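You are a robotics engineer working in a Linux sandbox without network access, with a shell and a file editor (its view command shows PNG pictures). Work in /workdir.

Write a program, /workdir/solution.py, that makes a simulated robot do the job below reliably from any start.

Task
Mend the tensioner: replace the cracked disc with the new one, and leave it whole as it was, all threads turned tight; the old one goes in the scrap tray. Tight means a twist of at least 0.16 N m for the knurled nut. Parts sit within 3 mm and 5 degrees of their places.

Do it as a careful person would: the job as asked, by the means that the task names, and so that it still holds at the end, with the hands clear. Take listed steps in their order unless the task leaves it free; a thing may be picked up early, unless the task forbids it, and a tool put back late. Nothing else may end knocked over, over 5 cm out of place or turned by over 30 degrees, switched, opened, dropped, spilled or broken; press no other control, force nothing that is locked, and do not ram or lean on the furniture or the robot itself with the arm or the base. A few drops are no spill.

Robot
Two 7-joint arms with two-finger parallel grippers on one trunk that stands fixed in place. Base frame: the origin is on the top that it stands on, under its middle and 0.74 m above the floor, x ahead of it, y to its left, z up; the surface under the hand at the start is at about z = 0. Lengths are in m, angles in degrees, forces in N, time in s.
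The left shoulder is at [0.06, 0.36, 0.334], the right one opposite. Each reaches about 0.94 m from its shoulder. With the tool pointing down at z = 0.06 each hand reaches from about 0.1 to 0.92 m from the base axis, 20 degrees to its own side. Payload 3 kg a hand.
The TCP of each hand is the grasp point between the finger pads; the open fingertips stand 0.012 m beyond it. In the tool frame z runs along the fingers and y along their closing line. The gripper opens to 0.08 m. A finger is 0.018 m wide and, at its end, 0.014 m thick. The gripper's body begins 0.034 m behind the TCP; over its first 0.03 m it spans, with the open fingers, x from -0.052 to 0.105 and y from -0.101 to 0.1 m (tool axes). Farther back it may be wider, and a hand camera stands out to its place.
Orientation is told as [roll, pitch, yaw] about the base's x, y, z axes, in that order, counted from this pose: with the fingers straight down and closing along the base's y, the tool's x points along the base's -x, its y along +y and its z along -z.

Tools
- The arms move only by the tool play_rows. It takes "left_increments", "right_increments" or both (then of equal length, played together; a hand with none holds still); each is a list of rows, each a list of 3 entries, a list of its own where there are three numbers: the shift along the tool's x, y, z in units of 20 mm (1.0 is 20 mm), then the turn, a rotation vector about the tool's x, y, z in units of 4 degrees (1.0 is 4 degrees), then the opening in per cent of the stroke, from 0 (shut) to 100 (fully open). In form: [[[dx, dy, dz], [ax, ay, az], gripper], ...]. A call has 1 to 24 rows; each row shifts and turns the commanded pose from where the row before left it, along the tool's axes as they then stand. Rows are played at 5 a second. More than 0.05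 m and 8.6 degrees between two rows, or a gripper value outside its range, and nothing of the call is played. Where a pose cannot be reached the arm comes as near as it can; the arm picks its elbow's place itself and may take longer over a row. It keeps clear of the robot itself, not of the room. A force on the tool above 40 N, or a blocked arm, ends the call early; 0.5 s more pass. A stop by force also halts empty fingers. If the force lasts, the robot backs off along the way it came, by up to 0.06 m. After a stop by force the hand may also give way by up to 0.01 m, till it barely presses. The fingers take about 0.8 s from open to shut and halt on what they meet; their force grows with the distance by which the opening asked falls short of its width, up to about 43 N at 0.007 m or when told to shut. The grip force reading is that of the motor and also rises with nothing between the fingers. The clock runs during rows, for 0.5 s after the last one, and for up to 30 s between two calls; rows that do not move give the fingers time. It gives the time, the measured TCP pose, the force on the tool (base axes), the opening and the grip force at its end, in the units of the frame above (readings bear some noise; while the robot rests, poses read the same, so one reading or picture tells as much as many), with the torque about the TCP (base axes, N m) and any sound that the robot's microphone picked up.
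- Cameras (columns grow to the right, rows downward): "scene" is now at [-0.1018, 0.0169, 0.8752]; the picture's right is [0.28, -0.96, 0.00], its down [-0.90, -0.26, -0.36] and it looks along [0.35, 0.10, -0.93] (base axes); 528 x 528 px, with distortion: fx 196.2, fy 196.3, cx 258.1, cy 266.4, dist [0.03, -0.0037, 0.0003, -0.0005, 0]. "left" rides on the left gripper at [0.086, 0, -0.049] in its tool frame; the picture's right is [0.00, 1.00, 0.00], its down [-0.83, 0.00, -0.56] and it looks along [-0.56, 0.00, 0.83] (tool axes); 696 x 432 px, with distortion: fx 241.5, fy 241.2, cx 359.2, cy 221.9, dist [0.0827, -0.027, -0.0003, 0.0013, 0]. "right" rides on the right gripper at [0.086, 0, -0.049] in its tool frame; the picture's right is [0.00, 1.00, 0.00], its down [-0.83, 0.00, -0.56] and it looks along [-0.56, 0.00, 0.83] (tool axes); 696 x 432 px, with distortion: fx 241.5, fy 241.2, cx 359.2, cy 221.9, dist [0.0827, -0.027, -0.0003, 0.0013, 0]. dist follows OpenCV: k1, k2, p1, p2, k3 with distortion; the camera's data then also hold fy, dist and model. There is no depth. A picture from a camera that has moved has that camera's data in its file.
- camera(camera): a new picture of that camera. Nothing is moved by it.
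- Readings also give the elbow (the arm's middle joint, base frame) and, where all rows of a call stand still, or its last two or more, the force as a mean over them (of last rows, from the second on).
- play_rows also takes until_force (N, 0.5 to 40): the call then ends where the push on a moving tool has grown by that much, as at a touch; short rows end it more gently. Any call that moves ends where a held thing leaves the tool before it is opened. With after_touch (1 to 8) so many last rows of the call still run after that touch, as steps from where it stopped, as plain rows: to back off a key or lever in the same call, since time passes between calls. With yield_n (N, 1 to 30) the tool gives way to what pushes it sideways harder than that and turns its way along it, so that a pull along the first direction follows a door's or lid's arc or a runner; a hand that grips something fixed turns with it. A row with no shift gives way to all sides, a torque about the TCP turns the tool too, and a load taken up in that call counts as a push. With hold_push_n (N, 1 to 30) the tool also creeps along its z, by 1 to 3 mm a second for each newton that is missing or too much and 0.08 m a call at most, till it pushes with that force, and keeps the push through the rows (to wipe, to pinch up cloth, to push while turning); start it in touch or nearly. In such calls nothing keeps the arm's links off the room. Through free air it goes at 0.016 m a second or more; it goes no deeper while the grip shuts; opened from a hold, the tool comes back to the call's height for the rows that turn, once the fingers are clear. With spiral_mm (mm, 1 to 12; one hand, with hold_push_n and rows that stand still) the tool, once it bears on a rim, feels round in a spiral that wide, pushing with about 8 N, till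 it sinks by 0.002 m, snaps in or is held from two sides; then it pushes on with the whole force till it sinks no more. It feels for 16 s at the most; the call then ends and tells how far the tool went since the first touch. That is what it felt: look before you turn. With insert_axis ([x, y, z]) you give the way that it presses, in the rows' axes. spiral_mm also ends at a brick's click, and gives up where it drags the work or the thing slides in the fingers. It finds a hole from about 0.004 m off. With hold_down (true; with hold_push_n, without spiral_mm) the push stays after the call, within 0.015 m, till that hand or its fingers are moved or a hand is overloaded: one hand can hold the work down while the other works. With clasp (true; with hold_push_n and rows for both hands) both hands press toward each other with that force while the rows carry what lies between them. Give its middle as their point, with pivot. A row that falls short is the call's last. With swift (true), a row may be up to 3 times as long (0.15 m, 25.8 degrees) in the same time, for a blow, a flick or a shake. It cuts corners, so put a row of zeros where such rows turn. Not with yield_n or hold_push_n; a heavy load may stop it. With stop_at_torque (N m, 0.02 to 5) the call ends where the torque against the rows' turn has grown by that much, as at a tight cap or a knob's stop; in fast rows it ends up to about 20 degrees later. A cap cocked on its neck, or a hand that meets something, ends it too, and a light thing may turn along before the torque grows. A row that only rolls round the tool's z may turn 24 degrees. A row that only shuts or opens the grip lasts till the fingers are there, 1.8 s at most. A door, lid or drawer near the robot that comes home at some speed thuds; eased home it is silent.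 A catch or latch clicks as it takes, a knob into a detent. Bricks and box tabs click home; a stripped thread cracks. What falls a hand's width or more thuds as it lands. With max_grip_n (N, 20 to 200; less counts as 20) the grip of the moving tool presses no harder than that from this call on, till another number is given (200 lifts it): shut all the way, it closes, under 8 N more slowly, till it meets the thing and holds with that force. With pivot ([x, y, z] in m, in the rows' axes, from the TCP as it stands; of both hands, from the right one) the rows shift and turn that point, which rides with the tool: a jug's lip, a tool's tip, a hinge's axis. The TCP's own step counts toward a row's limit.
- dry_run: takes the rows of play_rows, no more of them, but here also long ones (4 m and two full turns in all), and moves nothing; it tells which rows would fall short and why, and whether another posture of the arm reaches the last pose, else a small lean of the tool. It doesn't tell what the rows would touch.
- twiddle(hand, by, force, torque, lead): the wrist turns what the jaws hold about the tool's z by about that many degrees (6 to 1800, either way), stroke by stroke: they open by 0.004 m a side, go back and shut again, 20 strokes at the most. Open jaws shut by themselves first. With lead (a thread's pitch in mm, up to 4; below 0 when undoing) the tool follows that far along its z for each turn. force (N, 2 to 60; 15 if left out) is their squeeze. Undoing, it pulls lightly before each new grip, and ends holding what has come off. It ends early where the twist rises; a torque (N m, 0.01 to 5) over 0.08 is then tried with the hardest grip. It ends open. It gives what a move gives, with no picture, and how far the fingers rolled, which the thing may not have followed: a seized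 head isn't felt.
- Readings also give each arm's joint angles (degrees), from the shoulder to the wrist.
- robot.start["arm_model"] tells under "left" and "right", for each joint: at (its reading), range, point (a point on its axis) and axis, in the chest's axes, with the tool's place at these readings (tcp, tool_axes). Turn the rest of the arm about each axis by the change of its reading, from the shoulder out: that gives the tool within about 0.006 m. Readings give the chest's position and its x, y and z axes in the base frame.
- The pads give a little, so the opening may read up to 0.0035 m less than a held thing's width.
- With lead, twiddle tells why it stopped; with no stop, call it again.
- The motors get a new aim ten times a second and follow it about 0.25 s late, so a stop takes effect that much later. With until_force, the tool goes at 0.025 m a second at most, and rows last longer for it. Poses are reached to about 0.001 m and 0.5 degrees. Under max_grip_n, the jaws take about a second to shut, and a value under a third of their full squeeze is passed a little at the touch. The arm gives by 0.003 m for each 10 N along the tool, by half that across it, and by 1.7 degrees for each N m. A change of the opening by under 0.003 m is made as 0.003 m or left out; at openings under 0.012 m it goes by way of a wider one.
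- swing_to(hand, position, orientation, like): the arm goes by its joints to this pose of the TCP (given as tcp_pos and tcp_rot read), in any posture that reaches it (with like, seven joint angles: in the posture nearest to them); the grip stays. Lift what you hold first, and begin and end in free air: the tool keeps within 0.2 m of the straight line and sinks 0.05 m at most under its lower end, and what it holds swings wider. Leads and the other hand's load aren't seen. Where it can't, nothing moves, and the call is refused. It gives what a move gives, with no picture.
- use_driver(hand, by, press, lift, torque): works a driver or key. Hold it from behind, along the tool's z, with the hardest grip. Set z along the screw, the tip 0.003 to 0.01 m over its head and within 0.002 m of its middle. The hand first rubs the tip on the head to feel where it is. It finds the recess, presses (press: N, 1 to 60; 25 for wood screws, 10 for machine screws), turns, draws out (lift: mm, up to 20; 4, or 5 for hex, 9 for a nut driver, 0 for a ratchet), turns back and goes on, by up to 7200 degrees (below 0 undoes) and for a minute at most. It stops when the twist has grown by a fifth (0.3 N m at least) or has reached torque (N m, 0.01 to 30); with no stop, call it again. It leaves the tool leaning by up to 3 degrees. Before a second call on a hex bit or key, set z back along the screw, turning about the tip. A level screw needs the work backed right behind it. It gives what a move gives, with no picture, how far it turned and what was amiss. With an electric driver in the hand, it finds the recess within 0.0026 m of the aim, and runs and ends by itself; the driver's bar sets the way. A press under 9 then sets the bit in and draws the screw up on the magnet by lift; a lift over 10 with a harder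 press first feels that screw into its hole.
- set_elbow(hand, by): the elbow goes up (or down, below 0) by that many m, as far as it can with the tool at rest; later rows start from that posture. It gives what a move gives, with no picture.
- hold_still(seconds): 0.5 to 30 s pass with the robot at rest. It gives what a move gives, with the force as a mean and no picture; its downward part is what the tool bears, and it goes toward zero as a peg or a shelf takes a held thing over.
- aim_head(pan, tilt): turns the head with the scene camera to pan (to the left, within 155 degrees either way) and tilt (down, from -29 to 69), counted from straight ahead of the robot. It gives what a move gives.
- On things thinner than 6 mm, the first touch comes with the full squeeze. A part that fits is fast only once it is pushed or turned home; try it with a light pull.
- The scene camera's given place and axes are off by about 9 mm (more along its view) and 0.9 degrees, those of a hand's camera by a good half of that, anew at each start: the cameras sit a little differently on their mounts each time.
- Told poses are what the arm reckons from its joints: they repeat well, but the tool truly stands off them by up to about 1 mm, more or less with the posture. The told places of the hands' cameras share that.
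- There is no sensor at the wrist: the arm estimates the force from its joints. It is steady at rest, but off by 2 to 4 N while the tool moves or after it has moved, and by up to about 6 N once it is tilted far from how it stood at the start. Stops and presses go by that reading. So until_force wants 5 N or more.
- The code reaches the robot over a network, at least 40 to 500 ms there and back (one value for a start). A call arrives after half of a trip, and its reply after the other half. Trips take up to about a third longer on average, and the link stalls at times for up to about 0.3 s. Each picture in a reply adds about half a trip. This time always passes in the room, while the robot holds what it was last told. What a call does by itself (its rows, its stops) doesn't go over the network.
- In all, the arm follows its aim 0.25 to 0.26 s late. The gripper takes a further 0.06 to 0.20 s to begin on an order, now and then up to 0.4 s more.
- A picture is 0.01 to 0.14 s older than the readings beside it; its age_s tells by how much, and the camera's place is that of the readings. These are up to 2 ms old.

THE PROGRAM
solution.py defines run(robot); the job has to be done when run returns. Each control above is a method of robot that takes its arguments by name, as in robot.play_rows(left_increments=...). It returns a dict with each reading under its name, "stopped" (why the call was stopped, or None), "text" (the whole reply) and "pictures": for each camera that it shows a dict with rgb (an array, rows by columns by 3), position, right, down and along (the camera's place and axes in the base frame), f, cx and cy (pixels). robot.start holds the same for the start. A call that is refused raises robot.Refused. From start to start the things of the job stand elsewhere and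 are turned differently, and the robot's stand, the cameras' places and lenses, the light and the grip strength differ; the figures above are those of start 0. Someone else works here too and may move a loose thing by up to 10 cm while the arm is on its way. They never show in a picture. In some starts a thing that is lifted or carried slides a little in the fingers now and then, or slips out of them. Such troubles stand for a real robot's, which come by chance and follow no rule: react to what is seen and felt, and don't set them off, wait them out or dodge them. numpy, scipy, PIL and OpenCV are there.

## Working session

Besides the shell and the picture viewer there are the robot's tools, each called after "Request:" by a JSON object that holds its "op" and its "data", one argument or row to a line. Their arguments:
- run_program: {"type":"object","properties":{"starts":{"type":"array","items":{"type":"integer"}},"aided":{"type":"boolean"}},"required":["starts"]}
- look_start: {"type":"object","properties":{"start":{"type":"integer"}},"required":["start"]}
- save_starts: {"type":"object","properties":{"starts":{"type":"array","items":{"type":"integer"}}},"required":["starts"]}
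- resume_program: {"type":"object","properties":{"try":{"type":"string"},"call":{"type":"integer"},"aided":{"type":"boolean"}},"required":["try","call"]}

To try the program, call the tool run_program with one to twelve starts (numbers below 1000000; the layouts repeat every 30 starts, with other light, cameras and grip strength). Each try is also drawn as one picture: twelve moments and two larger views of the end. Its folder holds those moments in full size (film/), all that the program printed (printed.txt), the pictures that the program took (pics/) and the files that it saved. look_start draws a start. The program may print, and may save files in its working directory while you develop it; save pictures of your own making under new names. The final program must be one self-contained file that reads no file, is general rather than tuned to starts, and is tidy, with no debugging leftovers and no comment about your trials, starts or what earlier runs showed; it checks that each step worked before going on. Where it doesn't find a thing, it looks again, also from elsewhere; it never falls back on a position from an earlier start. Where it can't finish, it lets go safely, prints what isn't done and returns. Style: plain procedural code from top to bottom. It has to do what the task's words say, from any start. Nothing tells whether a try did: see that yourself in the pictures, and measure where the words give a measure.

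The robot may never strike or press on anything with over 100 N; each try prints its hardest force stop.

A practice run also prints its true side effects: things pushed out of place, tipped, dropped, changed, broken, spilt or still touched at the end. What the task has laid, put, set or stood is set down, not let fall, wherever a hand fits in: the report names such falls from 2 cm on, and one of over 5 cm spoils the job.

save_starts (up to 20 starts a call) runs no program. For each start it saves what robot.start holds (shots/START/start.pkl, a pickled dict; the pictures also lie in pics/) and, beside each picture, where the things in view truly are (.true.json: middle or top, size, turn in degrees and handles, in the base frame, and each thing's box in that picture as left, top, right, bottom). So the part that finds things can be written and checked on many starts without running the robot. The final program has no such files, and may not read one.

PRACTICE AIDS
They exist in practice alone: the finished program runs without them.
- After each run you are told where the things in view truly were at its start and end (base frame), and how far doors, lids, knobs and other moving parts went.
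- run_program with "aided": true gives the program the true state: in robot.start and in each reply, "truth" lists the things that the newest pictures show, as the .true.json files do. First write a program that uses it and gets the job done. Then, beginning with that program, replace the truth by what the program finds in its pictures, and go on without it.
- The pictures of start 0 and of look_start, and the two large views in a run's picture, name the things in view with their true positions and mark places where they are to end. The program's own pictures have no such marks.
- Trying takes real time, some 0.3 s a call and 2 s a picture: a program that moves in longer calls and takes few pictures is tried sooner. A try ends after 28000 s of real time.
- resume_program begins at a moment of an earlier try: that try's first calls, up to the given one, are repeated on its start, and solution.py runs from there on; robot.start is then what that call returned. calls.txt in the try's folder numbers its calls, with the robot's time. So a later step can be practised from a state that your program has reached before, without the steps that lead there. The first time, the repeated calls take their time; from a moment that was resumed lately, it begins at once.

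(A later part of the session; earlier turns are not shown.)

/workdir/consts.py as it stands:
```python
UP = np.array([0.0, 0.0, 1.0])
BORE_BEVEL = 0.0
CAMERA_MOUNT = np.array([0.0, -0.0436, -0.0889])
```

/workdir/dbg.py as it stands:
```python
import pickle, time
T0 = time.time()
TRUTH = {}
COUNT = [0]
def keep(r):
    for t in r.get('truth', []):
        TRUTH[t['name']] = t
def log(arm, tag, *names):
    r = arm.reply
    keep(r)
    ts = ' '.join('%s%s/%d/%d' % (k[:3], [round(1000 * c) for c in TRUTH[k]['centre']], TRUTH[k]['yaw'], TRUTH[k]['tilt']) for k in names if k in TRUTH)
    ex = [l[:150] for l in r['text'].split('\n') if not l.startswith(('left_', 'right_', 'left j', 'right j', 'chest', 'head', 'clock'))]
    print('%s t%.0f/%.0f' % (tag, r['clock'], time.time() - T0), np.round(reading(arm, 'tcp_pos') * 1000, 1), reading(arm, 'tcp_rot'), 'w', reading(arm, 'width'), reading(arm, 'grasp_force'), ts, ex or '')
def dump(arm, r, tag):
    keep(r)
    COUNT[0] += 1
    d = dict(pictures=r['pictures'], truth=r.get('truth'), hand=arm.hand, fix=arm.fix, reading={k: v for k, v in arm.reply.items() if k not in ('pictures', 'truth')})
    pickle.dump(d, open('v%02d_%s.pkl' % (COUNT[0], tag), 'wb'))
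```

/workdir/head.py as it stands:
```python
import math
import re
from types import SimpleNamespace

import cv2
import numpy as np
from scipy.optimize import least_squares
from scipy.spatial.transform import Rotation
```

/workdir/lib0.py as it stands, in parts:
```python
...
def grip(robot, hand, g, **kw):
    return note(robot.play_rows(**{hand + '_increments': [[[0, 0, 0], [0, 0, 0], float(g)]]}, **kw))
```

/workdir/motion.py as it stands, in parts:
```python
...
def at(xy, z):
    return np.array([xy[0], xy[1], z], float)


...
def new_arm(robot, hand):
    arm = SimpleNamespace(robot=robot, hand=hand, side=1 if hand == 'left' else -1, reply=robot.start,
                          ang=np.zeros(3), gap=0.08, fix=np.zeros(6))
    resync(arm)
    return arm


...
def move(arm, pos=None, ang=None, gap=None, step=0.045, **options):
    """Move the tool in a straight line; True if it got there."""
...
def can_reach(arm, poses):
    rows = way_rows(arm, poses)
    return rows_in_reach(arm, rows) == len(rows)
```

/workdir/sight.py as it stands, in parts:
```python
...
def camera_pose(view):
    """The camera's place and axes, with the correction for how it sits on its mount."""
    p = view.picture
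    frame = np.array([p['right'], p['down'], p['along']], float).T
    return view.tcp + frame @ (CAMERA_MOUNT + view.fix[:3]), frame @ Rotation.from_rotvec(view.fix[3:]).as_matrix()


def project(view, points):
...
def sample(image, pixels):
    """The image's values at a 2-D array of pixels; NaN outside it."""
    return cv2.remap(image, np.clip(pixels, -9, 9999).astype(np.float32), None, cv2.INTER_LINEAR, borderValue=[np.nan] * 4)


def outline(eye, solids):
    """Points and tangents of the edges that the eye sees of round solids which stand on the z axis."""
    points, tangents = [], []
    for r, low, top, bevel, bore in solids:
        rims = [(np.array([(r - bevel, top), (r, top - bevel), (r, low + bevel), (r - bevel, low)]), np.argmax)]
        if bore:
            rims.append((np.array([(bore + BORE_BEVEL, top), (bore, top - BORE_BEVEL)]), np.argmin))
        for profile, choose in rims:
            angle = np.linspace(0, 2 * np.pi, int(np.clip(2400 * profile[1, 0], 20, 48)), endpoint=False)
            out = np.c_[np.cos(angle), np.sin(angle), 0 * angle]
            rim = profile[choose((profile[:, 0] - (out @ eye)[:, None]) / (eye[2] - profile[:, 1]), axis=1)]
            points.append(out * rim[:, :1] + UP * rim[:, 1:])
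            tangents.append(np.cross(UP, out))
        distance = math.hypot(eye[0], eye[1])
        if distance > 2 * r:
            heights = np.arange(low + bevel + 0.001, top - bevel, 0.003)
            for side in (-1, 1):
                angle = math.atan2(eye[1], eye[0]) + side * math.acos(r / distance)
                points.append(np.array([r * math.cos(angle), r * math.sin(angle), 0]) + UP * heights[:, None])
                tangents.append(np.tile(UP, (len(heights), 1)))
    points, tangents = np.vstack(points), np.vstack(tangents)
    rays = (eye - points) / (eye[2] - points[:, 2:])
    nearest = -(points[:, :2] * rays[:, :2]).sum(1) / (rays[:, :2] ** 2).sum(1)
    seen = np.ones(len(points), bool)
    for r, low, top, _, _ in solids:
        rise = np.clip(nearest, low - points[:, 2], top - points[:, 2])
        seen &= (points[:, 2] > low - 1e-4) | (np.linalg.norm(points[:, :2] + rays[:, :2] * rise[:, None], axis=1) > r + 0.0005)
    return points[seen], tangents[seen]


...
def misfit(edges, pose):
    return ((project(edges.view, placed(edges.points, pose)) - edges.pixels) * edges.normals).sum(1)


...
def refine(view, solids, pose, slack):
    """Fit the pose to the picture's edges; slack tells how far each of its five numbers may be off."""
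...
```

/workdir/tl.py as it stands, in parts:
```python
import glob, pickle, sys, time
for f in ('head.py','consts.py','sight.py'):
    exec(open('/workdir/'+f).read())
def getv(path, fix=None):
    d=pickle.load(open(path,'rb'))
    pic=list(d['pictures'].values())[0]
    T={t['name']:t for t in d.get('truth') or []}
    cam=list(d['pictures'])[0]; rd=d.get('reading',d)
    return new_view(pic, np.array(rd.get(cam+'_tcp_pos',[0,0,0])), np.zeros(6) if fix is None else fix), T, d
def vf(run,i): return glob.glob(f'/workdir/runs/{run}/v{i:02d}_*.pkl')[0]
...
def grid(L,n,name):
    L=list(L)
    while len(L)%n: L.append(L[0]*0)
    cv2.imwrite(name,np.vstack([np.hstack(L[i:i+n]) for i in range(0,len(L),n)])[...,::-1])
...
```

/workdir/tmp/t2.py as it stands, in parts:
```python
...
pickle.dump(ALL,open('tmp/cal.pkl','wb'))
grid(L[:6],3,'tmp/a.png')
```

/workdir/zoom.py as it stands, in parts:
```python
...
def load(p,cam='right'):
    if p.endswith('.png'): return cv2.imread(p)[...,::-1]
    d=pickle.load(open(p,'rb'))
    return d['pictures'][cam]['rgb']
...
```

```bash
cd /workdir && python3 - <<'E'
s=open('sight.py').read()
s=s.replace("for r, low, top, bevel, bore in solids:","for r, low, top, bevel, bore, mouth in solids:")
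s=s.replace("[(bore + BORE_BEVEL, top), (bore, top - BORE_BEVEL)]","[(bore + mouth, top), (bore, top - mouth)]")
s=s.replace("for r, low, top, _, _ in solids:","for r, low, top, *_ in solids:")
open('sight.py','w').write(s)
E
cat > tmp/t6.py <<'E'
exec(open('/workdir/tl.py').read())
from collections import defaultdict
FIX=pickle.load(open('tmp/fix.pkl','rb'))
NAME = dict(nut='knurled nut', weight='brass weight', old='cracked disc', new='disc')
H=dict(nut=0.016,weight=0.016,old=0.011,new=0.011)
D=defaultdict(list)
for s in (5,7,9):
    for f in sorted(glob.glob(f'runs/014_start{s}/v*.pkl')):
        tag=f.split('/')[-1][4:-4].split('_')
        if tag[0] not in NAME or tag[1] not in ('held','over','post','open'): continue
        v,T,d=getv(f,FIX[s]); n=tag[0]
        if NAME[n] not in T: continue
        c=np.array(T[NAME[n]]['centre'])-[0,0,H[n]/2]
        if 0.03<c[2]<0.085 or np.linalg.norm(c-v.tcp)>0.025 or (s,n)==(5,'old'): continue
        D['disc' if n in('old','new') else n].append((v,c,tag[1]=='open',s))
fe=find_edges
CUT=[2.0]
def find_edges(view,solids,pose,reach):
    e=fe(view,solids,pose,reach)
    side=camera_pose(view)[1][:,0]
    e.weights=e.weights*(np.abs(e.points@side)<CUT[0]*solids[0][0])
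    return e
def ev(n,S,tilt=0.05):
    E=[];cost=[]
    for v,c,op,s in D[n]:
        p=refine(v,S,np.r_[c,0,0],[0.01,0.01,0.005,tilt,tilt])
        e=find_edges(v,S,p,2); m=misfit(e,p); cost.append(np.sum(e.weights*np.minimum(np.abs(m),1))/e.weights.sum())
        F=camera_pose(v)[1]; y=F[:,0]; x=np.cross(y,UP); x/=np.linalg.norm(x); 
        if x@F[:,2]<0: x=-x
        E.append([op,(p[:3]-c)@x*1000,(p[2]-c[2])*1000,np.degrees(np.r_[p[3:],0]@np.cross(UP,x))])
    E=np.array(E); h=E[E[:,0]==0,1:]; o=E[E[:,0]==1,1:]
    print(n,np.array(S[0])*1000,CUT,'cost %.3f'%np.mean(cost),'held',h.mean(0),h.std(0),'open',o.mean(0))
if __name__=='__main__':
  for CUT[0] in (2,0.85):
    for bore,mouth in ((0.0052,0),(0.005,0.0005),(0.005,0.001),(0.0052,0.0008)):
        for b in (0.0008,0.0012): ev('weight',[(0.017,0,0.016,b,bore,mouth)])
    for bore,mouth in ((0.0052,0),(0.005,0.0005),(0.005,0.001),(0.0052,0.0008)):
        for b in (0.001,0.0015): ev('disc',[(0.023,0,0.011,b,bore,mouth)])
    for low in (0.005,0.0045,0.004):
        for b in (0.0006,0.001): ev('nut',[(0.0139,low,0.016,b,0.0043,0)])
E
python3 tmp/t6.py
```

```text
weight [17.   0.  16.   0.8  5.2  0. ] [2] cost 0.425 held [ 2.11 -0.93 -1.35] [0.42 0.51 0.71] open [ 1.68 -0.64 -0.94]
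weight [17.   0.  16.   1.2  5.2  0. ] [2] cost 0.410 held [ 1.12 -0.31 -1.65] [0.37 0.41 0.7 ] open [ 0.91 -0.1  -1.32]
weight [17.   0.  16.   0.8  5.   0.5] [2] cost 0.445 held [ 1.27 -0.36 -0.37] [0.45 0.49 0.77] open [ 1.07 -0.19 -0.  ]
weight [17.   0.  16.   1.2  5.   0.5] [2] cost 0.370 held [ 0.42  0.19 -0.78] [0.38 0.41 0.8 ] open [ 0.39  0.28 -0.47]
weight [17.   0.  16.   0.8  5.   1. ] [2] cost 0.441 held [0.61 0.08 0.57] [0.36 0.5  0.79] open [0.64 0.13 0.85]
weight [17.   0.  16.   1.2  5.   1. ] [2] cost 0.420 held [-0.15  0.57  0.22] [0.36 0.42 0.82] open [-0.03  0.58  0.46]
weight [17.   0.  16.   0.8  5.2  0.8] [2] cost 0.382 held [ 0.74 -0.01  0.53] [0.3  0.46 0.74] open [0.7  0.08 0.8 ]
weight [17.   0.  16.   1.2  5.2  0.8] [2] cost 0.343 held [-0.06  0.5   0.17] [0.34 0.43 0.74] open [0.04 0.53 0.37]
disc [23.   0.  11.   1.   5.2  0. ] [2] cost 0.463 held [ 1.07 -0.49 -0.37] [0.73 0.65 0.58] open [ 0.61 -0.9  -0.03]
disc [23.   0.  11.   1.5  5.2  0. ] [2] cost 0.419 held [ 0.24  0.08 -0.86] [0.51 0.51 0.45] open [-0.15 -0.34 -0.4 ]
disc [23.   0.  11.   1.   5.   0.5] [2] cost 0.393 held [ 0.48 -0.05  0.28] [0.57 0.52 0.45] open [ 0.24 -0.6   0.47]
disc [23.   0.  11.   1.5  5.   0.5] [2] cost 0.345 held [-0.18  0.42 -0.36] [0.49 0.43 0.48] open [-0.49 -0.08 -0.03]
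disc [23.  0. 11.  1.  5.  1.] [2] cost 0.367 held [-0.    0.33  0.86] [0.44 0.4  0.43] open [-0.16 -0.25  1.1 ]
disc [23.   0.  11.   1.5  5.   1. ] [2] cost 0.359 held [-0.66  0.8   0.31] [0.46 0.34 0.43] open [-0.71  0.16  0.49]
disc [23.   0.  11.   1.   5.2  0.8] [2] cost 0.345 held [0.03 0.31 0.85] [0.44 0.42 0.4 ] open [-0.13 -0.27  1.09]
disc [23.   0.  11.   1.5  5.2  0.8] [2] cost 0.336 held [-0.64  0.79  0.31] [0.49 0.38 0.42] open [-0.71  0.17  0.53]
nut [13.9  5.  16.   0.6  4.3  0. ] [2] cost 0.353 held [ 1.63 -0.45 -0.33] [0.45 0.53 0.67] open [-0.1   0.29  0.54]
nut [13.9  5.  16.   1.   4.3  0. ] [2] cost 0.366 held [ 0.58  0.18 -0.71] [0.43 0.55 0.67] open [-0.93  0.79  0.04]
nut [13.9  4.5 16.   0.6  4.3  0. ] [2] cost 0.383 held [ 3.03 -1.09 -0.69] [0.71 0.61 0.64] open [ 1.2  -0.31  0.35]
nut [13.9  4.5 16.   1.   4.3  0. ] [2] cost 0.377 held [ 1.55 -0.26 -0.93] [0.58 0.59 0.63] open [ 0.17  0.29 -0.01]
nut [13.9  4.  16.   0.6  4.3  0. ] [2] cost 0.411 held [ 3.58 -1.33 -0.91] [1.04 0.69 0.62] open [ 2.38 -0.89 -0.15]
nut [13.9  4.  16.   1.   4.3  0. ] [2] cost 0.418 held [ 2.14 -0.53 -1.21] [0.72 0.56 0.62] open [ 1.05 -0.13 -0.35]
weight [17.   0.  16.   0.8  5.2  0. ] [0.85] cost 0.311 held [ 2.49 -1.11 -1.61] [0.47 0.56 0.72] open [ 2.57 -1.09 -1.47]
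weight [17.   0.  16.   1.2  5.2  0. ] [0.85] cost 0.347 held [ 1.41 -0.44 -1.86] [0.46 0.49 0.74] open [ 1.55 -0.44 -1.75]
weight [17.   0.  16.   0.8  5.   0.5] [0.85] cost 0.378 held [ 1.43 -0.42 -0.52] [0.44 0.51 0.89] open [ 1.63 -0.47 -0.33]
weight [17.   0.  16.   1.2  5.   0.5] [0.85] cost 0.312 held [ 0.36  0.23 -0.69] [0.41 0.46 0.76] open [ 0.54  0.21 -0.58]
weight [17.   0.  16.   0.8  5.   1. ] [0.85] cost 0.414 held [0.53 0.14 0.63] [0.39 0.46 0.9 ] open [0.77 0.08 0.77]
weight [17.   0.  16.   1.2  5.   1. ] [0.85] cost 0.384 held [-0.52  0.78  0.48] [0.39 0.4  0.85] open [-0.28  0.73  0.59]
weight [17.   0.  16.   0.8  5.2  0.8] [0.85] cost 0.317 held [0.68 0.05 0.52] [0.36 0.47 0.88] open [ 0.94 -0.03  0.65]
weight [17.   0.  16.   1.2  5.2  0.8] [0.85] cost 0.265 held [-0.34  0.66  0.37] [0.36 0.43 0.76] open [-0.05  0.58  0.43]
disc [23.   0.  11.   1.   5.2  0. ] [0.85] cost 0.380 held [ 1.64 -0.82 -0.78] [0.58 0.6  0.44] open [ 1.31 -1.29 -0.35]
disc [23.   0.  11.   1.5  5.2  0. ] [0.85] cost 0.379 held [ 0.36  0.02 -0.95] [0.53 0.61 0.41] open [ 0.18 -0.53 -0.58]
disc [23.   0.  11.   1.   5.   0.5] [0.85] cost 0.327 held [ 0.68 -0.15  0.14] [0.46 0.42 0.36] open [ 0.74 -0.9   0.11]
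disc [23.   0.  11.   1.5  5.   0.5] [0.85] cost 0.298 held [-0.54  0.66 -0.09] [0.36 0.41 0.36] open [-0.53 -0.05 -0.01]
disc [23.  0. 11.  1.  5.  1.] [0.85] cost 0.318 held [-0.23  0.51  1.03] [0.38 0.37 0.34] open [-0.16 -0.21  1.09]
disc [23.   0.  11.   1.5  5.   1. ] [0.85] cost 0.299 held [-1.39  1.26  0.82] [0.28 0.34 0.34] open [-1.23  0.5   0.82]
disc [23.   0.  11.   1.   5.2  0.8] [0.85] cost 0.277 held [-0.18  0.47  0.99] [0.37 0.43 0.29] open [-0.07 -0.28  1.02]
disc [23.   0.  11.   1.5  5.2  0.8] [0.85] cost 0.273 held [-1.32  1.22  0.76] [0.31 0.45 0.3 ] open [-1.12  0.43  0.77]
nut [13.9  5.  16.   0.6  4.3  0. ] [0.85] cost 0.262 held [ 1.12 -0.19 -0.05] [0.49 0.54 0.66] open [-0.22  0.36  0.62]
nut [13.9  5.  16.   1.   4.3  0. ] [0.85] cost 0.314 held [-0.44  0.66 -0.28] [0.8  0.58 0.7 ] open [-1.39  1.03  0.36]
nut [13.9  4.5 16.   0.6  4.3  0. ] [0.85] cost 0.283 held [ 1.57 -0.41 -0.26] [1.37 0.68 0.49] open [ 1.72 -0.54  0.02]
nut [13.9  4.5 16.   1.   4.3  0. ] [0.85] cost 0.333 held [ 0.24  0.34 -0.53] [1.25 0.74 0.61] open [ 0.45  0.18 -0.21]
nut [13.9  4.  16.   0.6  4.3  0. ] [0.85] cost 0.305 held [ 2.55 -0.86 -0.62] [1.3  0.65 0.47] open [ 3.3  -1.27 -0.46]
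nut [13.9  4.  16.   1.   4.3  0. ] [0.85] cost 0.334 held [ 1.01 -0.02 -0.79] [1.31 0.62 0.48] open [ 1.69 -0.43 -0.66]
```

```bash
cd /workdir && cat > tmp/gather.py <<'E'
def look_dump(arm, tag):
    arm.reply = arm.robot.hold_still(seconds=0.5)
    dump(arm, arm.robot.camera(camera=arm.hand), tag)
def run(robot):
    keep(robot.start)
    arms = [new_arm(robot, h) for h in ('left', 'right')]
    for arm in arms:
        move(arm, at(arm.pos, 0.35), [0, 0, 0])
    for arm in sorted(arms, key=lambda a: -a.side * a.pos[1]):
        move(arm, [0.42, arm.side * 0.56, 0.35])
    for arm in arms:
        ok = move(arm, [0.25, 0, 0.35], [0, 22, 0]); look_dump(arm, 'survey')
        b = TRUTH['tensioner base']['centre']
        move(arm, [0.3, 0, 0.3], [0, 0, 0])
        pts = dict(base=(b, 0.059), tray=(TRUTH['scrap tray']['centre'] if 'scrap tray' in TRUTH else TRUTH['scrap tin']['top'], 0.018), disc=(TRUTH['disc']['centre'], 0.022))
        out = []
        for k, (p, z) in pts.items():
            ys = [-arm.side * y for y in (-60, 0, 60, 120, 180)]
            out.append('%s%s d%.2f %s' % (k, np.round(p[:2], 2), np.hypot(p[0] - 0.06, p[1] - 0.36 * arm.side), ''.join('+' if can_reach(arm, [(at(p, 0.125), [0, 0, y]), (at(p, z), [0, 0, y])]) else '-' for y in ys)))
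        print(arm.hand, ok, ' | '.join(out))
        move(arm, [0.42, arm.side * 0.56, 0.35])
E
cat head.py dbg.py motion.py tmp/gather.py > solution.py
```

```text
(no output)
```

Request:
{"op": "run_program", "data": {
  "starts": [1,2,3,4,5,6,8,11,12,13,14,15],
  "aided": true
}}

```text
start 1: the program ran to its end; ended at 29 s after 44 calls; force stops 0; side effects: none; picture: runs/016_start1/film.png
truly, at the start (base frame, m): tensioner base middle [0.289, -0.017, 0.043], turned -107.0 degrees; disc middle [0.294, -0.29, 0.014], turned -115.0 degrees; brass weight middle [0.289, -0.017, 0.064], turned -107.0 degrees; knurled nut middle [0.289, -0.017, 0.081], turned -107.0 degrees; cracked disc middle [0.289, -0.017, 0.05], turned -107.0 degrees; scrap tin top [0.257, 0.181, 0.004], turned -67.0 degrees; tensioner leaflet middle [0.541, 0.125, 0.133], turned -90.0 degrees; tensioner parts board middle [0.292, -0.246, 0.008], turned -85.0 degrees; scrap tray middle [0.257, 0.181, 0.013], turned -67.0 degrees
truly, at the end (base frame, m): tensioner base middle [0.289, -0.017, 0.043], turned -107.0 degrees; seat plate middle [0.289, -0.017, 0.039], turned -107.0 degrees; disc middle [0.294, -0.29, 0.014], turned -115.0 degrees; brass weight middle [0.289, -0.017, 0.064], turned -107.0 degrees; knurled nut middle [0.289, -0.017, 0.081], turned -107.0 degrees; cracked disc middle [0.289, -0.017, 0.05], turned -107.0 degrees; scrap tin top [0.257, 0.181, 0.004], turned -67.0 degrees
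left True base[ 0.29 -0.02] d0.44 +++++ | tray[0.26 0.18] d0.27 +++++ | disc[ 0.29 -0.29] d0.69 -++++
right True base[ 0.29 -0.02] d0.41 +++++ | tray[0.26 0.18] d0.58 +++++ | disc[ 0.29 -0.29] d0.24 -----

start 2: the program ran to its end; ended at 34 s after 44 calls; force stops 0; side effects: none; picture: runs/016_start2/film.png
truly, at the start (base frame, m): tensioner base middle [0.309, 0.022, 0.043], turned -78.0 degrees; disc middle [0.35, -0.188, 0.014], turned -64.0 degrees; brass weight middle [0.309, 0.022, 0.064], turned -78.0 degrees; knurled nut middle [0.309, 0.022, 0.081], turned -78.0 degrees; cracked disc middle [0.309, 0.022, 0.05], turned -78.0 degrees; scrap tin top [0.289, 0.214, 0.004], turned -58.0 degrees; tensioner leaflet middle [0.588, 0.028, 0.133], turned -96.0 degrees; tensioner parts board middle [0.355, -0.189, 0.008], turned -100.0 degrees; scrap tray middle [0.289, 0.214, 0.013], turned -58.0 degrees
truly, at the end (base frame, m): tensioner base middle [0.309, 0.022, 0.043], turned -78.0 degrees; seat plate middle [0.309, 0.022, 0.039], turned -78.0 degrees; disc middle [0.35, -0.188, 0.014], turned -64.0 degrees; brass weight middle [0.309, 0.022, 0.064], turned -78.0 degrees; knurled nut middle [0.309, 0.022, 0.081], turned -78.0 degrees; cracked disc middle [0.309, 0.022, 0.05], turned -78.0 degrees; scrap tin top [0.289, 0.214, 0.004], turned -58.0 degrees
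left True base[0.31 0.02] d0.42 +++++ | tray[0.29 0.21] d0.27 ++++- | disc[ 0.35 -0.19] d0.62 +++++
right True base[0.31 0.02] d0.46 +++++ | tray[0.29 0.21] d0.62 +++++ | disc[ 0.35 -0.19] d0.34 +++++

start 3: the program ran to its end; ended at 33 s after 44 calls; force stops 0; side effects: none; picture: runs/016_start3/film.png
truly, at the start (base frame, m): tensioner base middle [0.282, -0.074, 0.043], turned -115.0 degrees; disc middle [0.317, -0.306, 0.014], turned -42.0 degrees; brass weight middle [0.282, -0.074, 0.064], turned -115.0 degrees; knurled nut middle [0.282, -0.074, 0.081], turned -115.0 degrees; cracked disc middle [0.282, -0.074, 0.05], turned -115.0 degrees; scrap tin top [0.322, 0.145, 0.004], turned -83.0 degrees; tensioner leaflet middle [0.574, -0.148, 0.133], turned -103.0 degrees; tensioner parts board middle [0.322, -0.282, 0.008], turned -86.0 degrees
truly, at the end (base frame, m): tensioner base middle [0.282, -0.074, 0.043], turned -115.0 degrees; seat plate middle [0.282, -0.074, 0.039], turned -115.0 degrees; disc middle [0.317, -0.306, 0.014], turned -42.0 degrees; brass weight middle [0.282, -0.074, 0.064], turned -115.0 degrees; knurled nut middle [0.282, -0.074, 0.081], turned -115.0 degrees; cracked disc middle [0.282, -0.074, 0.05], turned -115.0 degrees; scrap tin top [0.322, 0.145, 0.004], turned -83.0 degrees
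left True base[ 0.28 -0.07] d0.49 +++++ | tray[0.32 0.14] d0.34 +++++ | disc[ 0.32 -0.31] d0.71 +++++
right True base[ 0.28 -0.07] d0.36 +++++ | tray[0.32 0.14] d0.57 +++++ | disc[ 0.32 -0.31] d0.26 ++++-

start 4: the program ran to its end; ended at 40 s after 44 calls; force stops 0; side effects: none; picture: runs/016_start4/film.png
truly, at the start (base frame, m): tensioner base middle [0.172, -0.104, 0.043], turned -50.0 degrees; disc middle [0.235, -0.247, 0.013], turned -116.0 degrees; brass weight middle [0.172, -0.104, 0.064], turned -50.0 degrees; knurled nut middle [0.172, -0.104, 0.081], turned -50.0 degrees; cracked disc middle [0.172, -0.104, 0.05], turned -50.0 degrees; scrap tin top [0.241, 0.072, 0.004], turned -100.0 degrees; tensioner leaflet middle [0.481, -0.017, 0.133], turned -96.0 degrees; tensioner parts board middle [0.236, -0.336, 0.008], turned -97.0 degrees
truly, at the end (base frame, m): tensioner base middle [0.172, -0.104, 0.043], turned -50.0 degrees; seat plate middle [0.172, -0.104, 0.039], turned -50.0 degrees; disc middle [0.235, -0.247, 0.013], turned -116.0 degrees; brass weight middle [0.172, -0.104, 0.064], turned -50.0 degrees; knurled nut middle [0.172, -0.104, 0.081], turned -50.0 degrees; cracked disc middle [0.172, -0.104, 0.05], turned -50.0 degrees; scrap tin top [0.241, 0.072, 0.004], turned -100.0 degrees
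left True base[ 0.17 -0.1 ] d0.48 +++++ | tray[0.24 0.07] d0.34 +++++ | disc[ 0.24 -0.25] d0.63 -++++
right True base[ 0.17 -0.1 ] d0.28 +++++ | tray[0.24 0.07] d0.47 +++++ | disc[ 0.24 -0.25] d0.21 -----

start 5: the program ran to its end; ended at 29 s after 44 calls; force stops 0; side effects: none; picture: runs/016_start5/film.png
truly, at the start (base frame, m): tensioner base middle [0.114, 0.105, 0.043], turned -88.0 degrees; disc middle [0.199, -0.142, 0.014], turned 85.0 degrees; brass weight middle [0.114, 0.105, 0.064], turned -88.0 degrees; knurled nut middle [0.114, 0.105, 0.081], turned -88.0 degrees; cracked disc middle [0.114, 0.105, 0.05], turned -88.0 degrees; scrap tin top [0.25, 0.262, 0.004], turned -97.0 degrees; tensioner leaflet middle [0.528, 0.149, 0.133], turned -90.0 degrees; scrap tray middle [0.25, 0.262, 0.013], turned -97.0 degrees
truly, at the end (base frame, m): tensioner base middle [0.114, 0.105, 0.043], turned -88.0 degrees; seat plate middle [0.114, 0.105, 0.039], turned -88.0 degrees; disc middle [0.199, -0.142, 0.014], turned 85.0 degrees; brass weight middle [0.114, 0.105, 0.064], turned -88.0 degrees; knurled nut middle [0.114, 0.105, 0.081], turned -88.0 degrees; cracked disc middle [0.114, 0.105, 0.05], turned -88.0 degrees; scrap tin top [0.25, 0.262, 0.004], turned -97.0 degrees
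left True base[0.11 0.1 ] d0.26 +++++ | tray[0.25 0.26] d0.21 ----- | disc[ 0.2  -0.14] d0.52 +++++
right True base[0.11 0.1 ] d0.47 -++++ | tray[0.25 0.26] d0.65 -++++ | disc[ 0.2  -0.14] d0.26 +++++

start 6: the program ran to its end; ended at 37 s after 44 calls; force stops 0; side effects: none; picture: runs/016_start6/film.png
truly, at the start (base frame, m): tensioner base middle [0.212, 0.063, 0.043], turned -57.0 degrees; disc middle [0.262, -0.082, 0.014], turned -80.0 degrees; brass weight middle [0.212, 0.063, 0.064], turned -57.0 degrees; knurled nut middle [0.212, 0.063, 0.081], turned -57.0 degrees; cracked disc middle [0.212, 0.063, 0.05], turned -57.0 degrees; scrap tin top [0.266, 0.258, 0.004], turned -85.0 degrees; tensioner leaflet middle [0.539, -0.031, 0.133], turned -94.0 degrees; scrap tray middle [0.266, 0.258, 0.013], turned -85.0 degrees
truly, at the end (base frame, m): tensioner base middle [0.212, 0.063, 0.043], turned -57.0 degrees; disc middle [0.262, -0.082, 0.014], turned -80.0 degrees; brass weight middle [0.212, 0.063, 0.064], turned -57.0 degrees; knurled nut middle [0.212, 0.063, 0.081], turned -57.0 degrees; cracked disc middle [0.212, 0.063, 0.05], turned -57.0 degrees; scrap tin top [0.266, 0.258, 0.004], turned -85.0 degrees
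left True base[0.21 0.06] d0.33 +++++ | tray[0.27 0.26] d0.23 ----- | disc[ 0.26 -0.08] d0.49 +++++
right True base[0.21 0.06] d0.45 +++++ | tray[0.27 0.26] d0.65 -++++ | disc[ 0.26 -0.08] d0.34 +++++

start 8: the program ran to its end; ended at 31 s after 44 calls; force stops 0; side effects: none; picture: runs/016_start8/film.png
truly, at the start (base frame, m): tensioner base middle [0.3, -0.017, 0.043], turned -64.0 degrees; disc middle [0.25, -0.245, 0.014], turned -16.0 degrees; brass weight middle [0.3, -0.017, 0.064], turned -64.0 degrees; knurled nut middle [0.3, -0.017, 0.081], turned -64.0 degrees; cracked disc middle [0.3, -0.017, 0.05], turned -64.0 degrees; scrap tin top [0.301, 0.197, 0.004], turned -83.0 degrees; tensioner leaflet middle [0.548, -0.034, 0.133], turned -93.0 degrees; tensioner parts board middle [0.273, -0.236, 0.008], turned -63.0 degrees; scrap tray middle [0.301, 0.197, 0.013], turned -83.0 degrees
truly, at the end (base frame, m): tensioner base middle [0.3, -0.017, 0.043], turned -64.0 degrees; seat plate middle [0.3, -0.017, 0.039], turned -64.0 degrees; disc middle [0.25, -0.245, 0.014], turned -16.0 degrees; brass weight middle [0.3, -0.017, 0.064], turned -64.0 degrees; knurled nut middle [0.3, -0.017, 0.081], turned -64.0 degrees; cracked disc middle [0.3, -0.017, 0.05], turned -64.0 degrees; scrap tin top [0.301, 0.197, 0.004], turned -83.0 degrees
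left True base[ 0.3  -0.02] d0.45 +++++ | tray[0.3 0.2] d0.29 ++++- | disc[ 0.25 -0.24] d0.63 -++++
right True base[ 0.3  -0.02] d0.42 +++++ | tray[0.3 0.2] d0.61 +++++ | disc[ 0.25 -0.24] d0.22 -----

start 11: the program ran to its end; ended at 27 s after 44 calls; force stops 0; side effects: none; picture: runs/016_start11/film.png
truly, at the start (base frame, m): tensioner base middle [0.264, -0.032, 0.043], turned -81.0 degrees; disc middle [0.237, -0.174, 0.014], turned -82.0 degrees; brass weight middle [0.264, -0.032, 0.064], turned -81.0 degrees; knurled nut middle [0.264, -0.032, 0.081], turned -81.0 degrees; cracked disc middle [0.264, -0.032, 0.05], turned -81.0 degrees; scrap tin top [0.237, 0.157, 0.004], turned -102.0 degrees; tensioner leaflet middle [0.479, 0.025, 0.133], turned -94.0 degrees; scrap tray middle [0.237, 0.157, 0.013], turned -102.0 degrees
truly, at the end (base frame, m): tensioner base middle [0.264, -0.032, 0.043], turned -81.0 degrees; disc middle [0.237, -0.174, 0.014], turned -82.0 degrees; brass weight middle [0.264, -0.032, 0.064], turned -81.0 degrees; knurled nut middle [0.264, -0.032, 0.081], turned -81.0 degrees; cracked disc middle [0.264, -0.032, 0.05], turned -81.0 degrees; scrap tin top [0.237, 0.157, 0.004], turned -102.0 degrees
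left True base[ 0.26 -0.03] d0.44 +++++ | tray[0.24 0.16] d0.27 +++++ | disc[ 0.24 -0.17] d0.56 +++++
right True base[ 0.26 -0.03] d0.39 +++++ | tray[0.24 0.16] d0.55 +++++ | disc[ 0.24 -0.17] d0.26 ++--+

start 12: the program ran to its end; ended at 30 s after 44 calls; force stops 0; side effects: none; picture: runs/016_start12/film.png
truly, at the start (base frame, m): tensioner base middle [0.377, 0.04, 0.043], turned -56.0 degrees; seat plate middle [0.377, 0.04, 0.039], turned -56.0 degrees; disc middle [0.345, -0.192, 0.014], turned 91.0 degrees; brass weight middle [0.377, 0.04, 0.064], turned -56.0 degrees; knurled nut middle [0.377, 0.04, 0.081], turned -56.0 degrees; cracked disc middle [0.377, 0.04, 0.05], turned -56.0 degrees; scrap tin top [0.353, 0.274, 0.004], turned -115.0 degrees; tensioner leaflet middle [0.595, -0.009, 0.133], turned -89.0 degrees; scrap tray middle [0.353, 0.274, 0.013], turned -115.0 degrees; tensioner parts board middle [0.334, -0.212, 0.008], turned -90.0 degrees
truly, at the end (base frame, m): tensioner base middle [0.377, 0.04, 0.043], turned -56.0 degrees; seat plate middle [0.377, 0.04, 0.039], turned -56.0 degrees; disc middle [0.345, -0.192, 0.014], turned 91.0 degrees; brass weight middle [0.377, 0.04, 0.064], turned -56.0 degrees; knurled nut middle [0.377, 0.04, 0.081], turned -56.0 degrees; cracked disc middle [0.377, 0.04, 0.05], turned -56.0 degrees; scrap tin top [0.353, 0.274, 0.004], turned -115.0 degrees
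left True base[0.38 0.04] d0.45 +++++ | tray[0.35 0.27] d0.31 +++++ | disc[ 0.34 -0.19] d0.62 +++++
right True base[0.38 0.04] d0.51 +++++ | tray[0.35 0.27] d0.70 +++++ | disc[ 0.34 -0.19] d0.33 +++++

start 13: the program ran to its end; ended at 32 s after 44 calls; force stops 0; side effects: none; picture: runs/016_start13/film.png
truly, at the start (base frame, m): tensioner base middle [0.235, 0.125, 0.043], turned -87.0 degrees; disc middle [0.385, -0.125, 0.014], turned -174.0 degrees; brass weight middle [0.235, 0.125, 0.064], turned -87.0 degrees; knurled nut middle [0.235, 0.125, 0.081], turned -87.0 degrees; cracked disc middle [0.235, 0.125, 0.05], turned -87.0 degrees; scrap tin top [0.303, 0.353, 0.004], turned -66.0 degrees; tensioner leaflet middle [0.599, 0.106, 0.133], turned -85.0 degrees; scrap tray middle [0.303, 0.353, 0.013], turned -66.0 degrees; tensioner parts board middle [0.348, -0.108, 0.008], turned -105.0 degrees
truly, at the end (base frame, m): tensioner base middle [0.235, 0.125, 0.043], turned -87.0 degrees; seat plate middle [0.235, 0.125, 0.039], turned -87.0 degrees; disc middle [0.385, -0.125, 0.014], turned -174.0 degrees; brass weight middle [0.235, 0.125, 0.064], turned -87.0 degrees; knurled nut middle [0.235, 0.125, 0.081], turned -87.0 degrees; cracked disc middle [0.235, 0.125, 0.05], turned -87.0 degrees; scrap tin top [0.303, 0.353, 0.004], turned -66.0 degrees; scrap tray middle [0.303, 0.353, 0.013], turned -66.0 degrees
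left True base[0.24 0.12] d0.29 +++++ | tray[0.3  0.35] d0.24 ----- | disc[ 0.38 -0.12] d0.58 +++++
right True base[0.24 0.12] d0.52 +++++ | tray[0.3  0.35] d0.75 -++++ | disc[ 0.38 -0.12] d0.40 +++++

start 14: the program ran to its end; ended at 30 s after 44 calls; force stops 0; side effects: none; picture: runs/016_start14/film.png
truly, at the start (base frame, m): tensioner base middle [0.199, 0.111, 0.043], turned -65.0 degrees; disc middle [0.315, -0.096, 0.014], turned -1.0 degrees; brass weight middle [0.199, 0.111, 0.064], turned -65.0 degrees; knurled nut middle [0.199, 0.111, 0.081], turned -65.0 degrees; cracked disc middle [0.199, 0.111, 0.05], turned -65.0 degrees; scrap tin top [0.346, 0.256, 0.004], turned -88.0 degrees; tensioner leaflet middle [0.574, 0.142, 0.133], turned -102.0 degrees; scrap tray middle [0.346, 0.256, 0.013], turned -88.0 degrees; tensioner parts board middle [0.313, -0.1, 0.008], turned -97.0 degrees
truly, at the end (base frame, m): tensioner base middle [0.199, 0.111, 0.043], turned -65.0 degrees; seat plate middle [0.199, 0.111, 0.039], turned -65.0 degrees; disc middle [0.315, -0.096, 0.014], turned -1.0 degrees; brass weight middle [0.199, 0.111, 0.064], turned -65.0 degrees; knurled nut middle [0.199, 0.111, 0.081], turned -65.0 degrees; cracked disc middle [0.199, 0.111, 0.05], turned -65.0 degrees; scrap tin top [0.346, 0.256, 0.004], turned -88.0 degrees
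left True base[0.2  0.11] d0.29 +++++ | tray[0.35 0.26] d0.30 +++++ | disc[ 0.32 -0.1 ] d0.52 +++++
right True base[0.2  0.11] d0.49 +++++ | tray[0.35 0.26] d0.68 +++++ | disc[ 0.32 -0.1 ] d0.37 +++++

start 15: the program ran to its end; ended at 32 s after 44 calls; force stops 0; side effects: none; picture: runs/016_start15/film.png
truly, at the start (base frame, m): tensioner base middle [0.326, 0.008, 0.043], turned -108.0 degrees; disc middle [0.333, -0.143, 0.014], turned -121.0 degrees; brass weight middle [0.326, 0.008, 0.064], turned -108.0 degrees; knurled nut middle [0.326, 0.008, 0.081], turned -108.0 degrees; cracked disc middle [0.326, 0.008, 0.05], turned -108.0 degrees; scrap tin top [0.328, 0.197, 0.004], turned -101.0 degrees; tensioner leaflet middle [0.575, -0.102, 0.133], turned -80.0 degrees; tensioner parts board middle [0.302, -0.227, 0.008], turned -89.0 degrees
truly, at the end (base frame, m): tensioner base middle [0.326, 0.008, 0.043], turned -108.0 degrees; seat plate middle [0.326, 0.008, 0.039], turned -108.0 degrees; disc middle [0.333, -0.143, 0.014], turned -121.0 degrees; brass weight middle [0.326, 0.008, 0.064], turned -108.0 degrees; knurled nut middle [0.326, 0.008, 0.081], turned -108.0 degrees; cracked disc middle [0.326, 0.008, 0.05], turned -108.0 degrees; scrap tin top [0.328, 0.197, 0.004], turned -101.0 degrees
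left True base[0.33 0.01] d0.44 +++++ | tray[0.33 0.2 ] d0.31 +++++ | disc[ 0.33 -0.14] d0.57 +++++
right True base[0.33 0.01] d0.45 +++++ | tray[0.33 0.2 ] d0.62 +++++ | disc[ 0.33 -0.14] d0.35 +++++
```

```bash
cd /workdir && cat > tmp/t7.py <<'E'
exec(open('/workdir/tl.py').read())
L=[]
for s in (1,2,3,4,5,6,8,11,12,13,14,15):
    v,T,d=getv(vf(f'016_start{s}',1+s%2))
    X,Y=np.meshgrid(np.arange(0.66,-0.02,-0.0025),np.arange(0.5,-0.5,-0.0025),indexing='ij')
    im=np.nan_to_num(sample(v.rgb,project(v,np.stack([X,Y,0*X+0.01],-1)))).astype(np.uint8)
    cv2.putText(im,str(s),(3,14),0,0.5,(255,255,0),1)
    L.append(im)
grid(L,3,'tmp/a.png')
E
python3 tmp/t7.py
```

```text
(no output)
```

View /workdir/tmp/a.png

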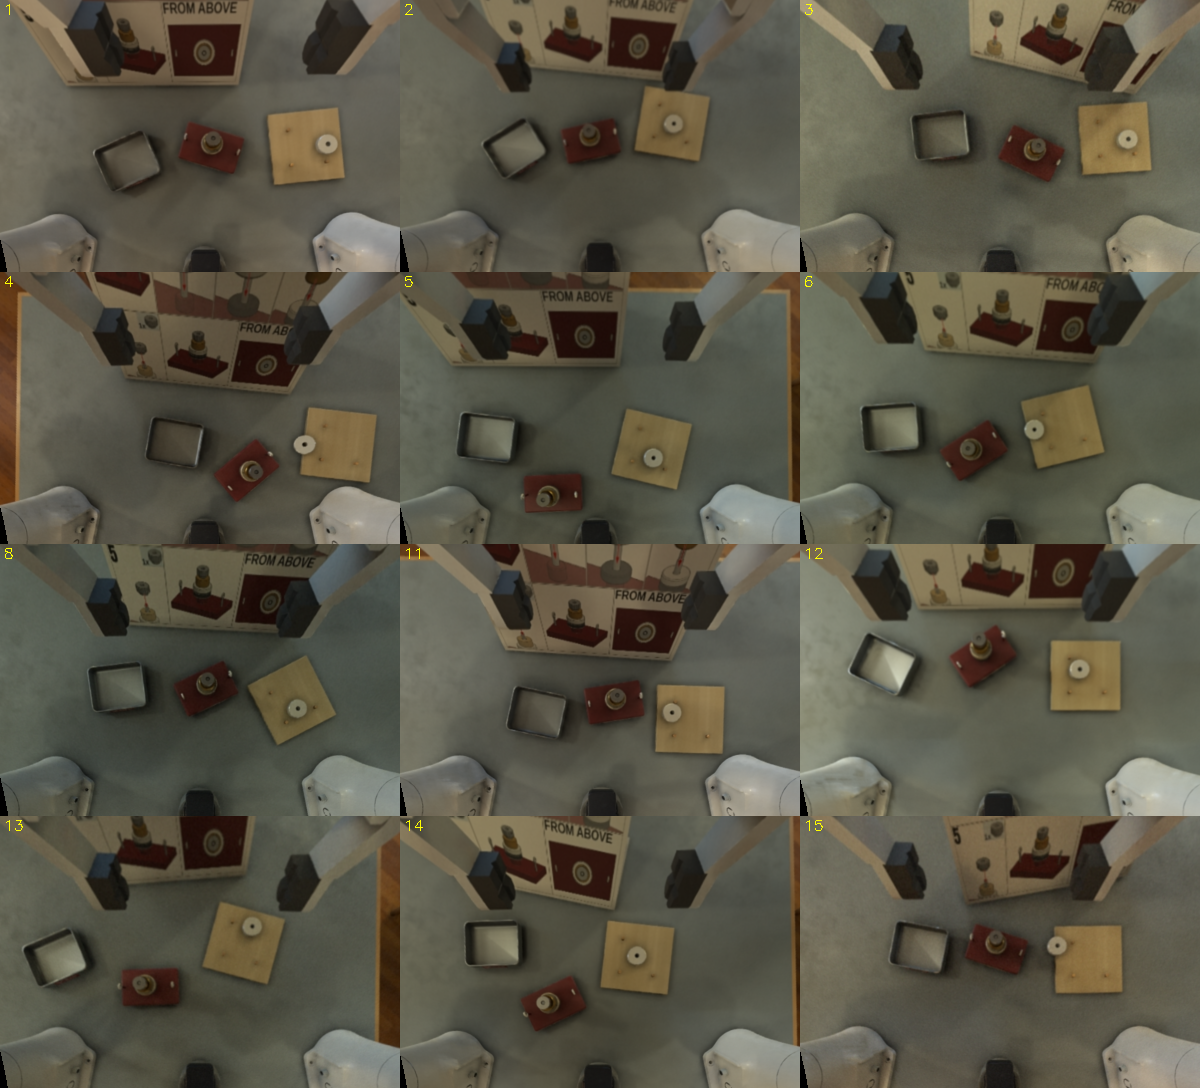

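```bash
cd /workdir && cat > consts.py <<'E'

UP = np.array([0.0, 0.0, 1.0])
CAMERA_MOUNT = np.array([0.0, -0.0436, -0.0889])  # from the TCP, in the camera's own axes

# The round parts: radius, height, height of the rim's lower edge, its bevel, radius of the bore, the bore's bevel,
# height of the part's foot when it is on the post, and height of the TCP over that foot in a grip.
Part = namedtuple('Part', 'radius height skirt bevel bore mouth home grip')
PARTS = {
    'seat': Part(0.023, 0.011, 0.0, 0.0015, 0.0052, 0.0006, 0.034, 0.0142),
    'old disc': Part(0.023, 0.011, 0.0, 0.0012, 0.0052, 0.0006, 0.045, 0.0142),
    'new disc': Part(0.023, 0.011, 0.0, 0.0012, 0.0052, 0.0006, 0.045, 0.0142),
    'weight': Part(0.017, 0.016, 0.0, 0.0011, 0.0052, 0.0008, 0.056, 0.016),
    'nut': Part(0.0139, 0.016, 0.005, 0.001, 0.0043, 0.0, 0.073, 0.0145),
}
# The flat things: length, width, height of the floor that a part would lie on, and height of the rim.
Slab = namedtuple('Slab', 'length width floor rim')
SLABS = {
    'base': Slab(0.14, 0.09, 0.015, 0.015),
    'board': Slab(0.17, 0.17, 0.008, 0.008),
    'tray': Slab(0.13, 0.11, 0.004, 0.025),
}
E
sed -i 's/^import re$/import re\nfrom collections import namedtuple/' head.py
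cat > find.py <<'E'


# ---------------------------------------------------------------- finding things on the table

def top_view(view, z, step):
    """A grid over the table at height z, and the logarithm of its colours over the colour of the table."""
    grid = np.stack(np.meshgrid(np.arange(0.04, 0.72, step), np.arange(-0.56, 0.56, step), [z], indexing='ij'), -1)[:, :, 0]
    colours = np.log(sample(view.rgb, project(view, grid)) + 6)
    return grid, np.nan_to_num(colours - np.nanmedian(colours[::4, ::4], axis=(0, 1)))


def slab_axes(angle):
    return np.array([[math.cos(angle), math.sin(angle)], [-math.sin(angle), math.cos(angle)]])


def outside(name, pose, xy):
    """How far points lie outside a flat thing at (x, y, angle); below zero, inside it."""
    local = np.abs((np.asarray(xy)[..., :2] - pose[:2]) @ slab_axes(pose[2]).T)
    return (local - np.array(SLABS[name][:2]) / 2).max(-1)


def find_slab(name, grid, feature, depth):
    """Where the feature fills the thing's outline to that depth and is absent around it, and how clearly."""
    offsets = np.stack(np.meshgrid(*[np.arange(-70, 71) * MAP_STEP] * 2, indexing='ij'), -1)

    def best_at(angle):
        distance = outside(name, np.array([0, 0, angle]), offsets)
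        inner, around = (distance < 0) & (distance > -depth), (distance > 0) & (distance < 0.016)
        score = cv2.filter2D(feature.astype(np.float32), -1, inner / inner.sum() - around / around.sum())
        cell = np.unravel_index(np.argmax(score), score.shape)
        return float(score[cell]), (*grid[cell][:2], angle)

    rough = max(best_at(angle) for angle in np.radians(np.arange(0, 180, 6)))[1][2]
    score, pose = max(best_at(rough + change) for change in np.radians(np.arange(-4, 5)))
    return score, np.array(pose)


def read_table(view):
    """The places of the base, the board and the tray, and points on whatever else stands up."""
    found = {}
    grid, colours = top_view(view, SLABS['base'].rim, MAP_STEP)
    red, yellow = colours[..., 0] - colours[..., 1], colours[..., 1] - colours[..., 2]
    coloured = np.clip(np.maximum(red, yellow) / 0.2, 0, 1)
    found['base'] = find_slab('base', grid, np.clip(red / 0.5, 0, 1) - np.clip((yellow - 0.12) / 0.15, 0, 1), 0.02)
    found['board'] = find_slab('board', grid, np.clip(yellow / 0.3, 0, 1) * (red < 0.45), 0.04)
    grid, colours = top_view(view, SLABS['tray'].rim, MAP_STEP)
    grey = colours.mean(2)
    dark = np.clip((cv2.morphologyEx(grey, cv2.MORPH_CLOSE, np.ones((15, 15))) - grey) / 0.4, 0, 1)
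    found['tray'] = find_slab('tray', grid, dark * (coloured < 0.9), 0.01)
    return found, (red, yellow, coloured, dark)
E
echo "MAP_STEP = 0.002" >> consts.py
sed -i "s/('head.py','consts.py','sight.py')/('head.py','consts.py','sight.py','find.py')/" tl.py
cat > tmp/t8.py <<'E'
exec(open('/workdir/tl.py').read())
L=[]
fs=sorted(glob.glob('runs/016_start*/v*_survey.pkl'))+sorted(glob.glob('runs/014_start*/v02*.pkl'))
for f in fs:
    v,T,d=getv(f)
    t=time.time()
    F,maps=read_table(v)
    o=f[9:22]
    for k,n in (('base','tensioner base'),('board','tensioner parts board'),('tray','scrap tin')):
        sc,p=F[k]
        if n in T:
            c=T[n].get('centre') or T[n]['top']; m=90 if k=='board' else 180
            o+=' %s %.2f %s %d'%(k,sc,np.round((p[:2]-c[:2])*1000),(np.degrees(p[2])-T[n]['yaw']+m/2)%m-m/2)
        else: o+=' %s %.2f ?'%(k,sc)
    print(o,'%.1fs'%(time.time()-t))
    if len(L)<12 and 'v01' in f and f[9:17] in('start15/','start4/v','start8/v','start11/'):
        L+=[cv2.cvtColor(np.clip(m[::-1,::-1]*255,0,255).astype(np.uint8),cv2.COLOR_GRAY2RGB) for m in (maps[0],maps[1]*2,maps[3])]
grid(L,3,'tmp/a.png')
E
python3 tmp/t8.py
```

```text
start1/v01_su base 0.82 [-3. -5.] 0 board 0.73 [-6.  2.] 0 tray 0.46 [-17.  -7.] -88 0.9s
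start1/v02_su base 0.75 [  1. -11.] 0 board 0.66 [  0. -14.] 1 tray 0.44 [-15.  -1.] -88 0.8s
start11/v01_s base 0.84 [-6.  4.] 0 board 0.75 [-7.  8.] 0 tray 0.37 [-7. -5.] -3 0.9s
start11/v02_s base 0.85 [ 0. -2.] 0 board 0.76 [1. 4.] 0 tray 0.42 [ -3. -13.] -1 0.8s
start12/v01_s base 0.69 [1. 4.] 0 board 0.79 [-6.  2.] 0 tray 0.33 [13. 14.] 84 0.8s
start12/v02_s base 0.74 [-5. -2.] 0 board 0.82 [-6.  8.] 0 tray 0.39 [ 365. -458.] -65 0.8s
start13/v01_s base 0.85 [-5. -3.] -1 board 0.79 [-6.  4.] 1 tray 0.44 [-23.   1.] -90 0.8s
start13/v02_s base 0.84 [-1. -1.] -3 board 0.74 [-6.  2.] 0 tray 0.46 [-15.   1.] 89 0.8s
start14/v01_s base 0.84 [-7.  5.] 0 board 0.81 [-9.  8.] 1 tray 0.41 [-20.  14.] -90 0.8s
start14/v02_s base 0.83 [-3. -1.] 0 board 0.81 [-7.  6.] 1 tray 0.39 [-18.   8.] -90 0.8s
start15/v01_s base 0.79 [-2. -4.] 1 board 0.76 [-2.  1.] 0 tray 0.40 [-10. -15.] 0 0.9s
start15/v02_s base 0.77 [0. 2.] 0 board 0.77 [0. 9.] -1 tray 0.43 [ -6. -11.] -2 0.9s
start2/v01_su base 0.76 [-1.  2.] 0 board 0.74 [-5. 13.] 1 tray 0.51 [ -5. -18.] 1 0.9s
start2/v02_su base 0.74 [-5. -6.] 0 board 0.74 [-7. -3.] 0 tray 0.49 [-17. -10.] -89 0.8s
start3/v01_su base 0.74 [2. 6.] 0 board 0.75 ? tray 0.45 [ -4. -21.] 89 0.8s
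start3/v02_su base 0.78 [-6. -2.] 0 board 0.80 ? tray 0.48 [-14.   5.] -89 0.8s
start4/v01_su base 0.86 [ -6. -10.] 0 board 0.68 ? tray 0.49 [-11. -18.] -1 0.8s
start4/v02_su base 0.86 [ 0. -6.] -1 board 0.64 ? tray 0.45 [ -1. -16.] -1 0.8s
start5/v01_su base 0.82 [-4. -1.] 0 board 0.81 [-4. -1.] 0 tray 0.38 [ -6. -32.] -90 0.8s
start5/v02_su base 0.83 [-4. 11.] 0 board 0.72 [-4. 15.] 1 tray 0.39 [ -8. -16.] 89 0.8s
start6/v01_su base 0.79 [2. 3.] -1 board 0.70 [ 1. -2.] 0 tray 0.48 [ -4. -24.] 88 0.8s
start6/v02_su base 0.83 [0. 1.] 0 board 0.72 [-1.  2.] 0 tray 0.41 [-14.   8.] -90 0.8s
start8/v01_su base 0.81 [-2.  5.] 0 board 0.83 [-5. 12.] 0 tray 0.45 [-13.  11.] -89 0.8s
start8/v02_su base 0.81 [-4. -5.] 0 board 0.82 [-5.  0.] 1 tray 0.46 [-17.  -3.] -89 0.8s
start5/v02_ov base 0.83 [-4. -3.] 0 board 0.81 [-4. -1.] 0 tray 0.39 [ -6. -32.] 89 0.8s
start7/v02_ov base 0.76 [-6.  0.] 0 board 0.75 [-10.   3.] 0 tray 0.46 [-18.  11.] -90 0.8s
start9/v02_ov base 0.86 [12.  6.] 0 board 0.74 [ 9. 15.] -1 tray 0.43 [ 5. -7.] -2 0.8s
```

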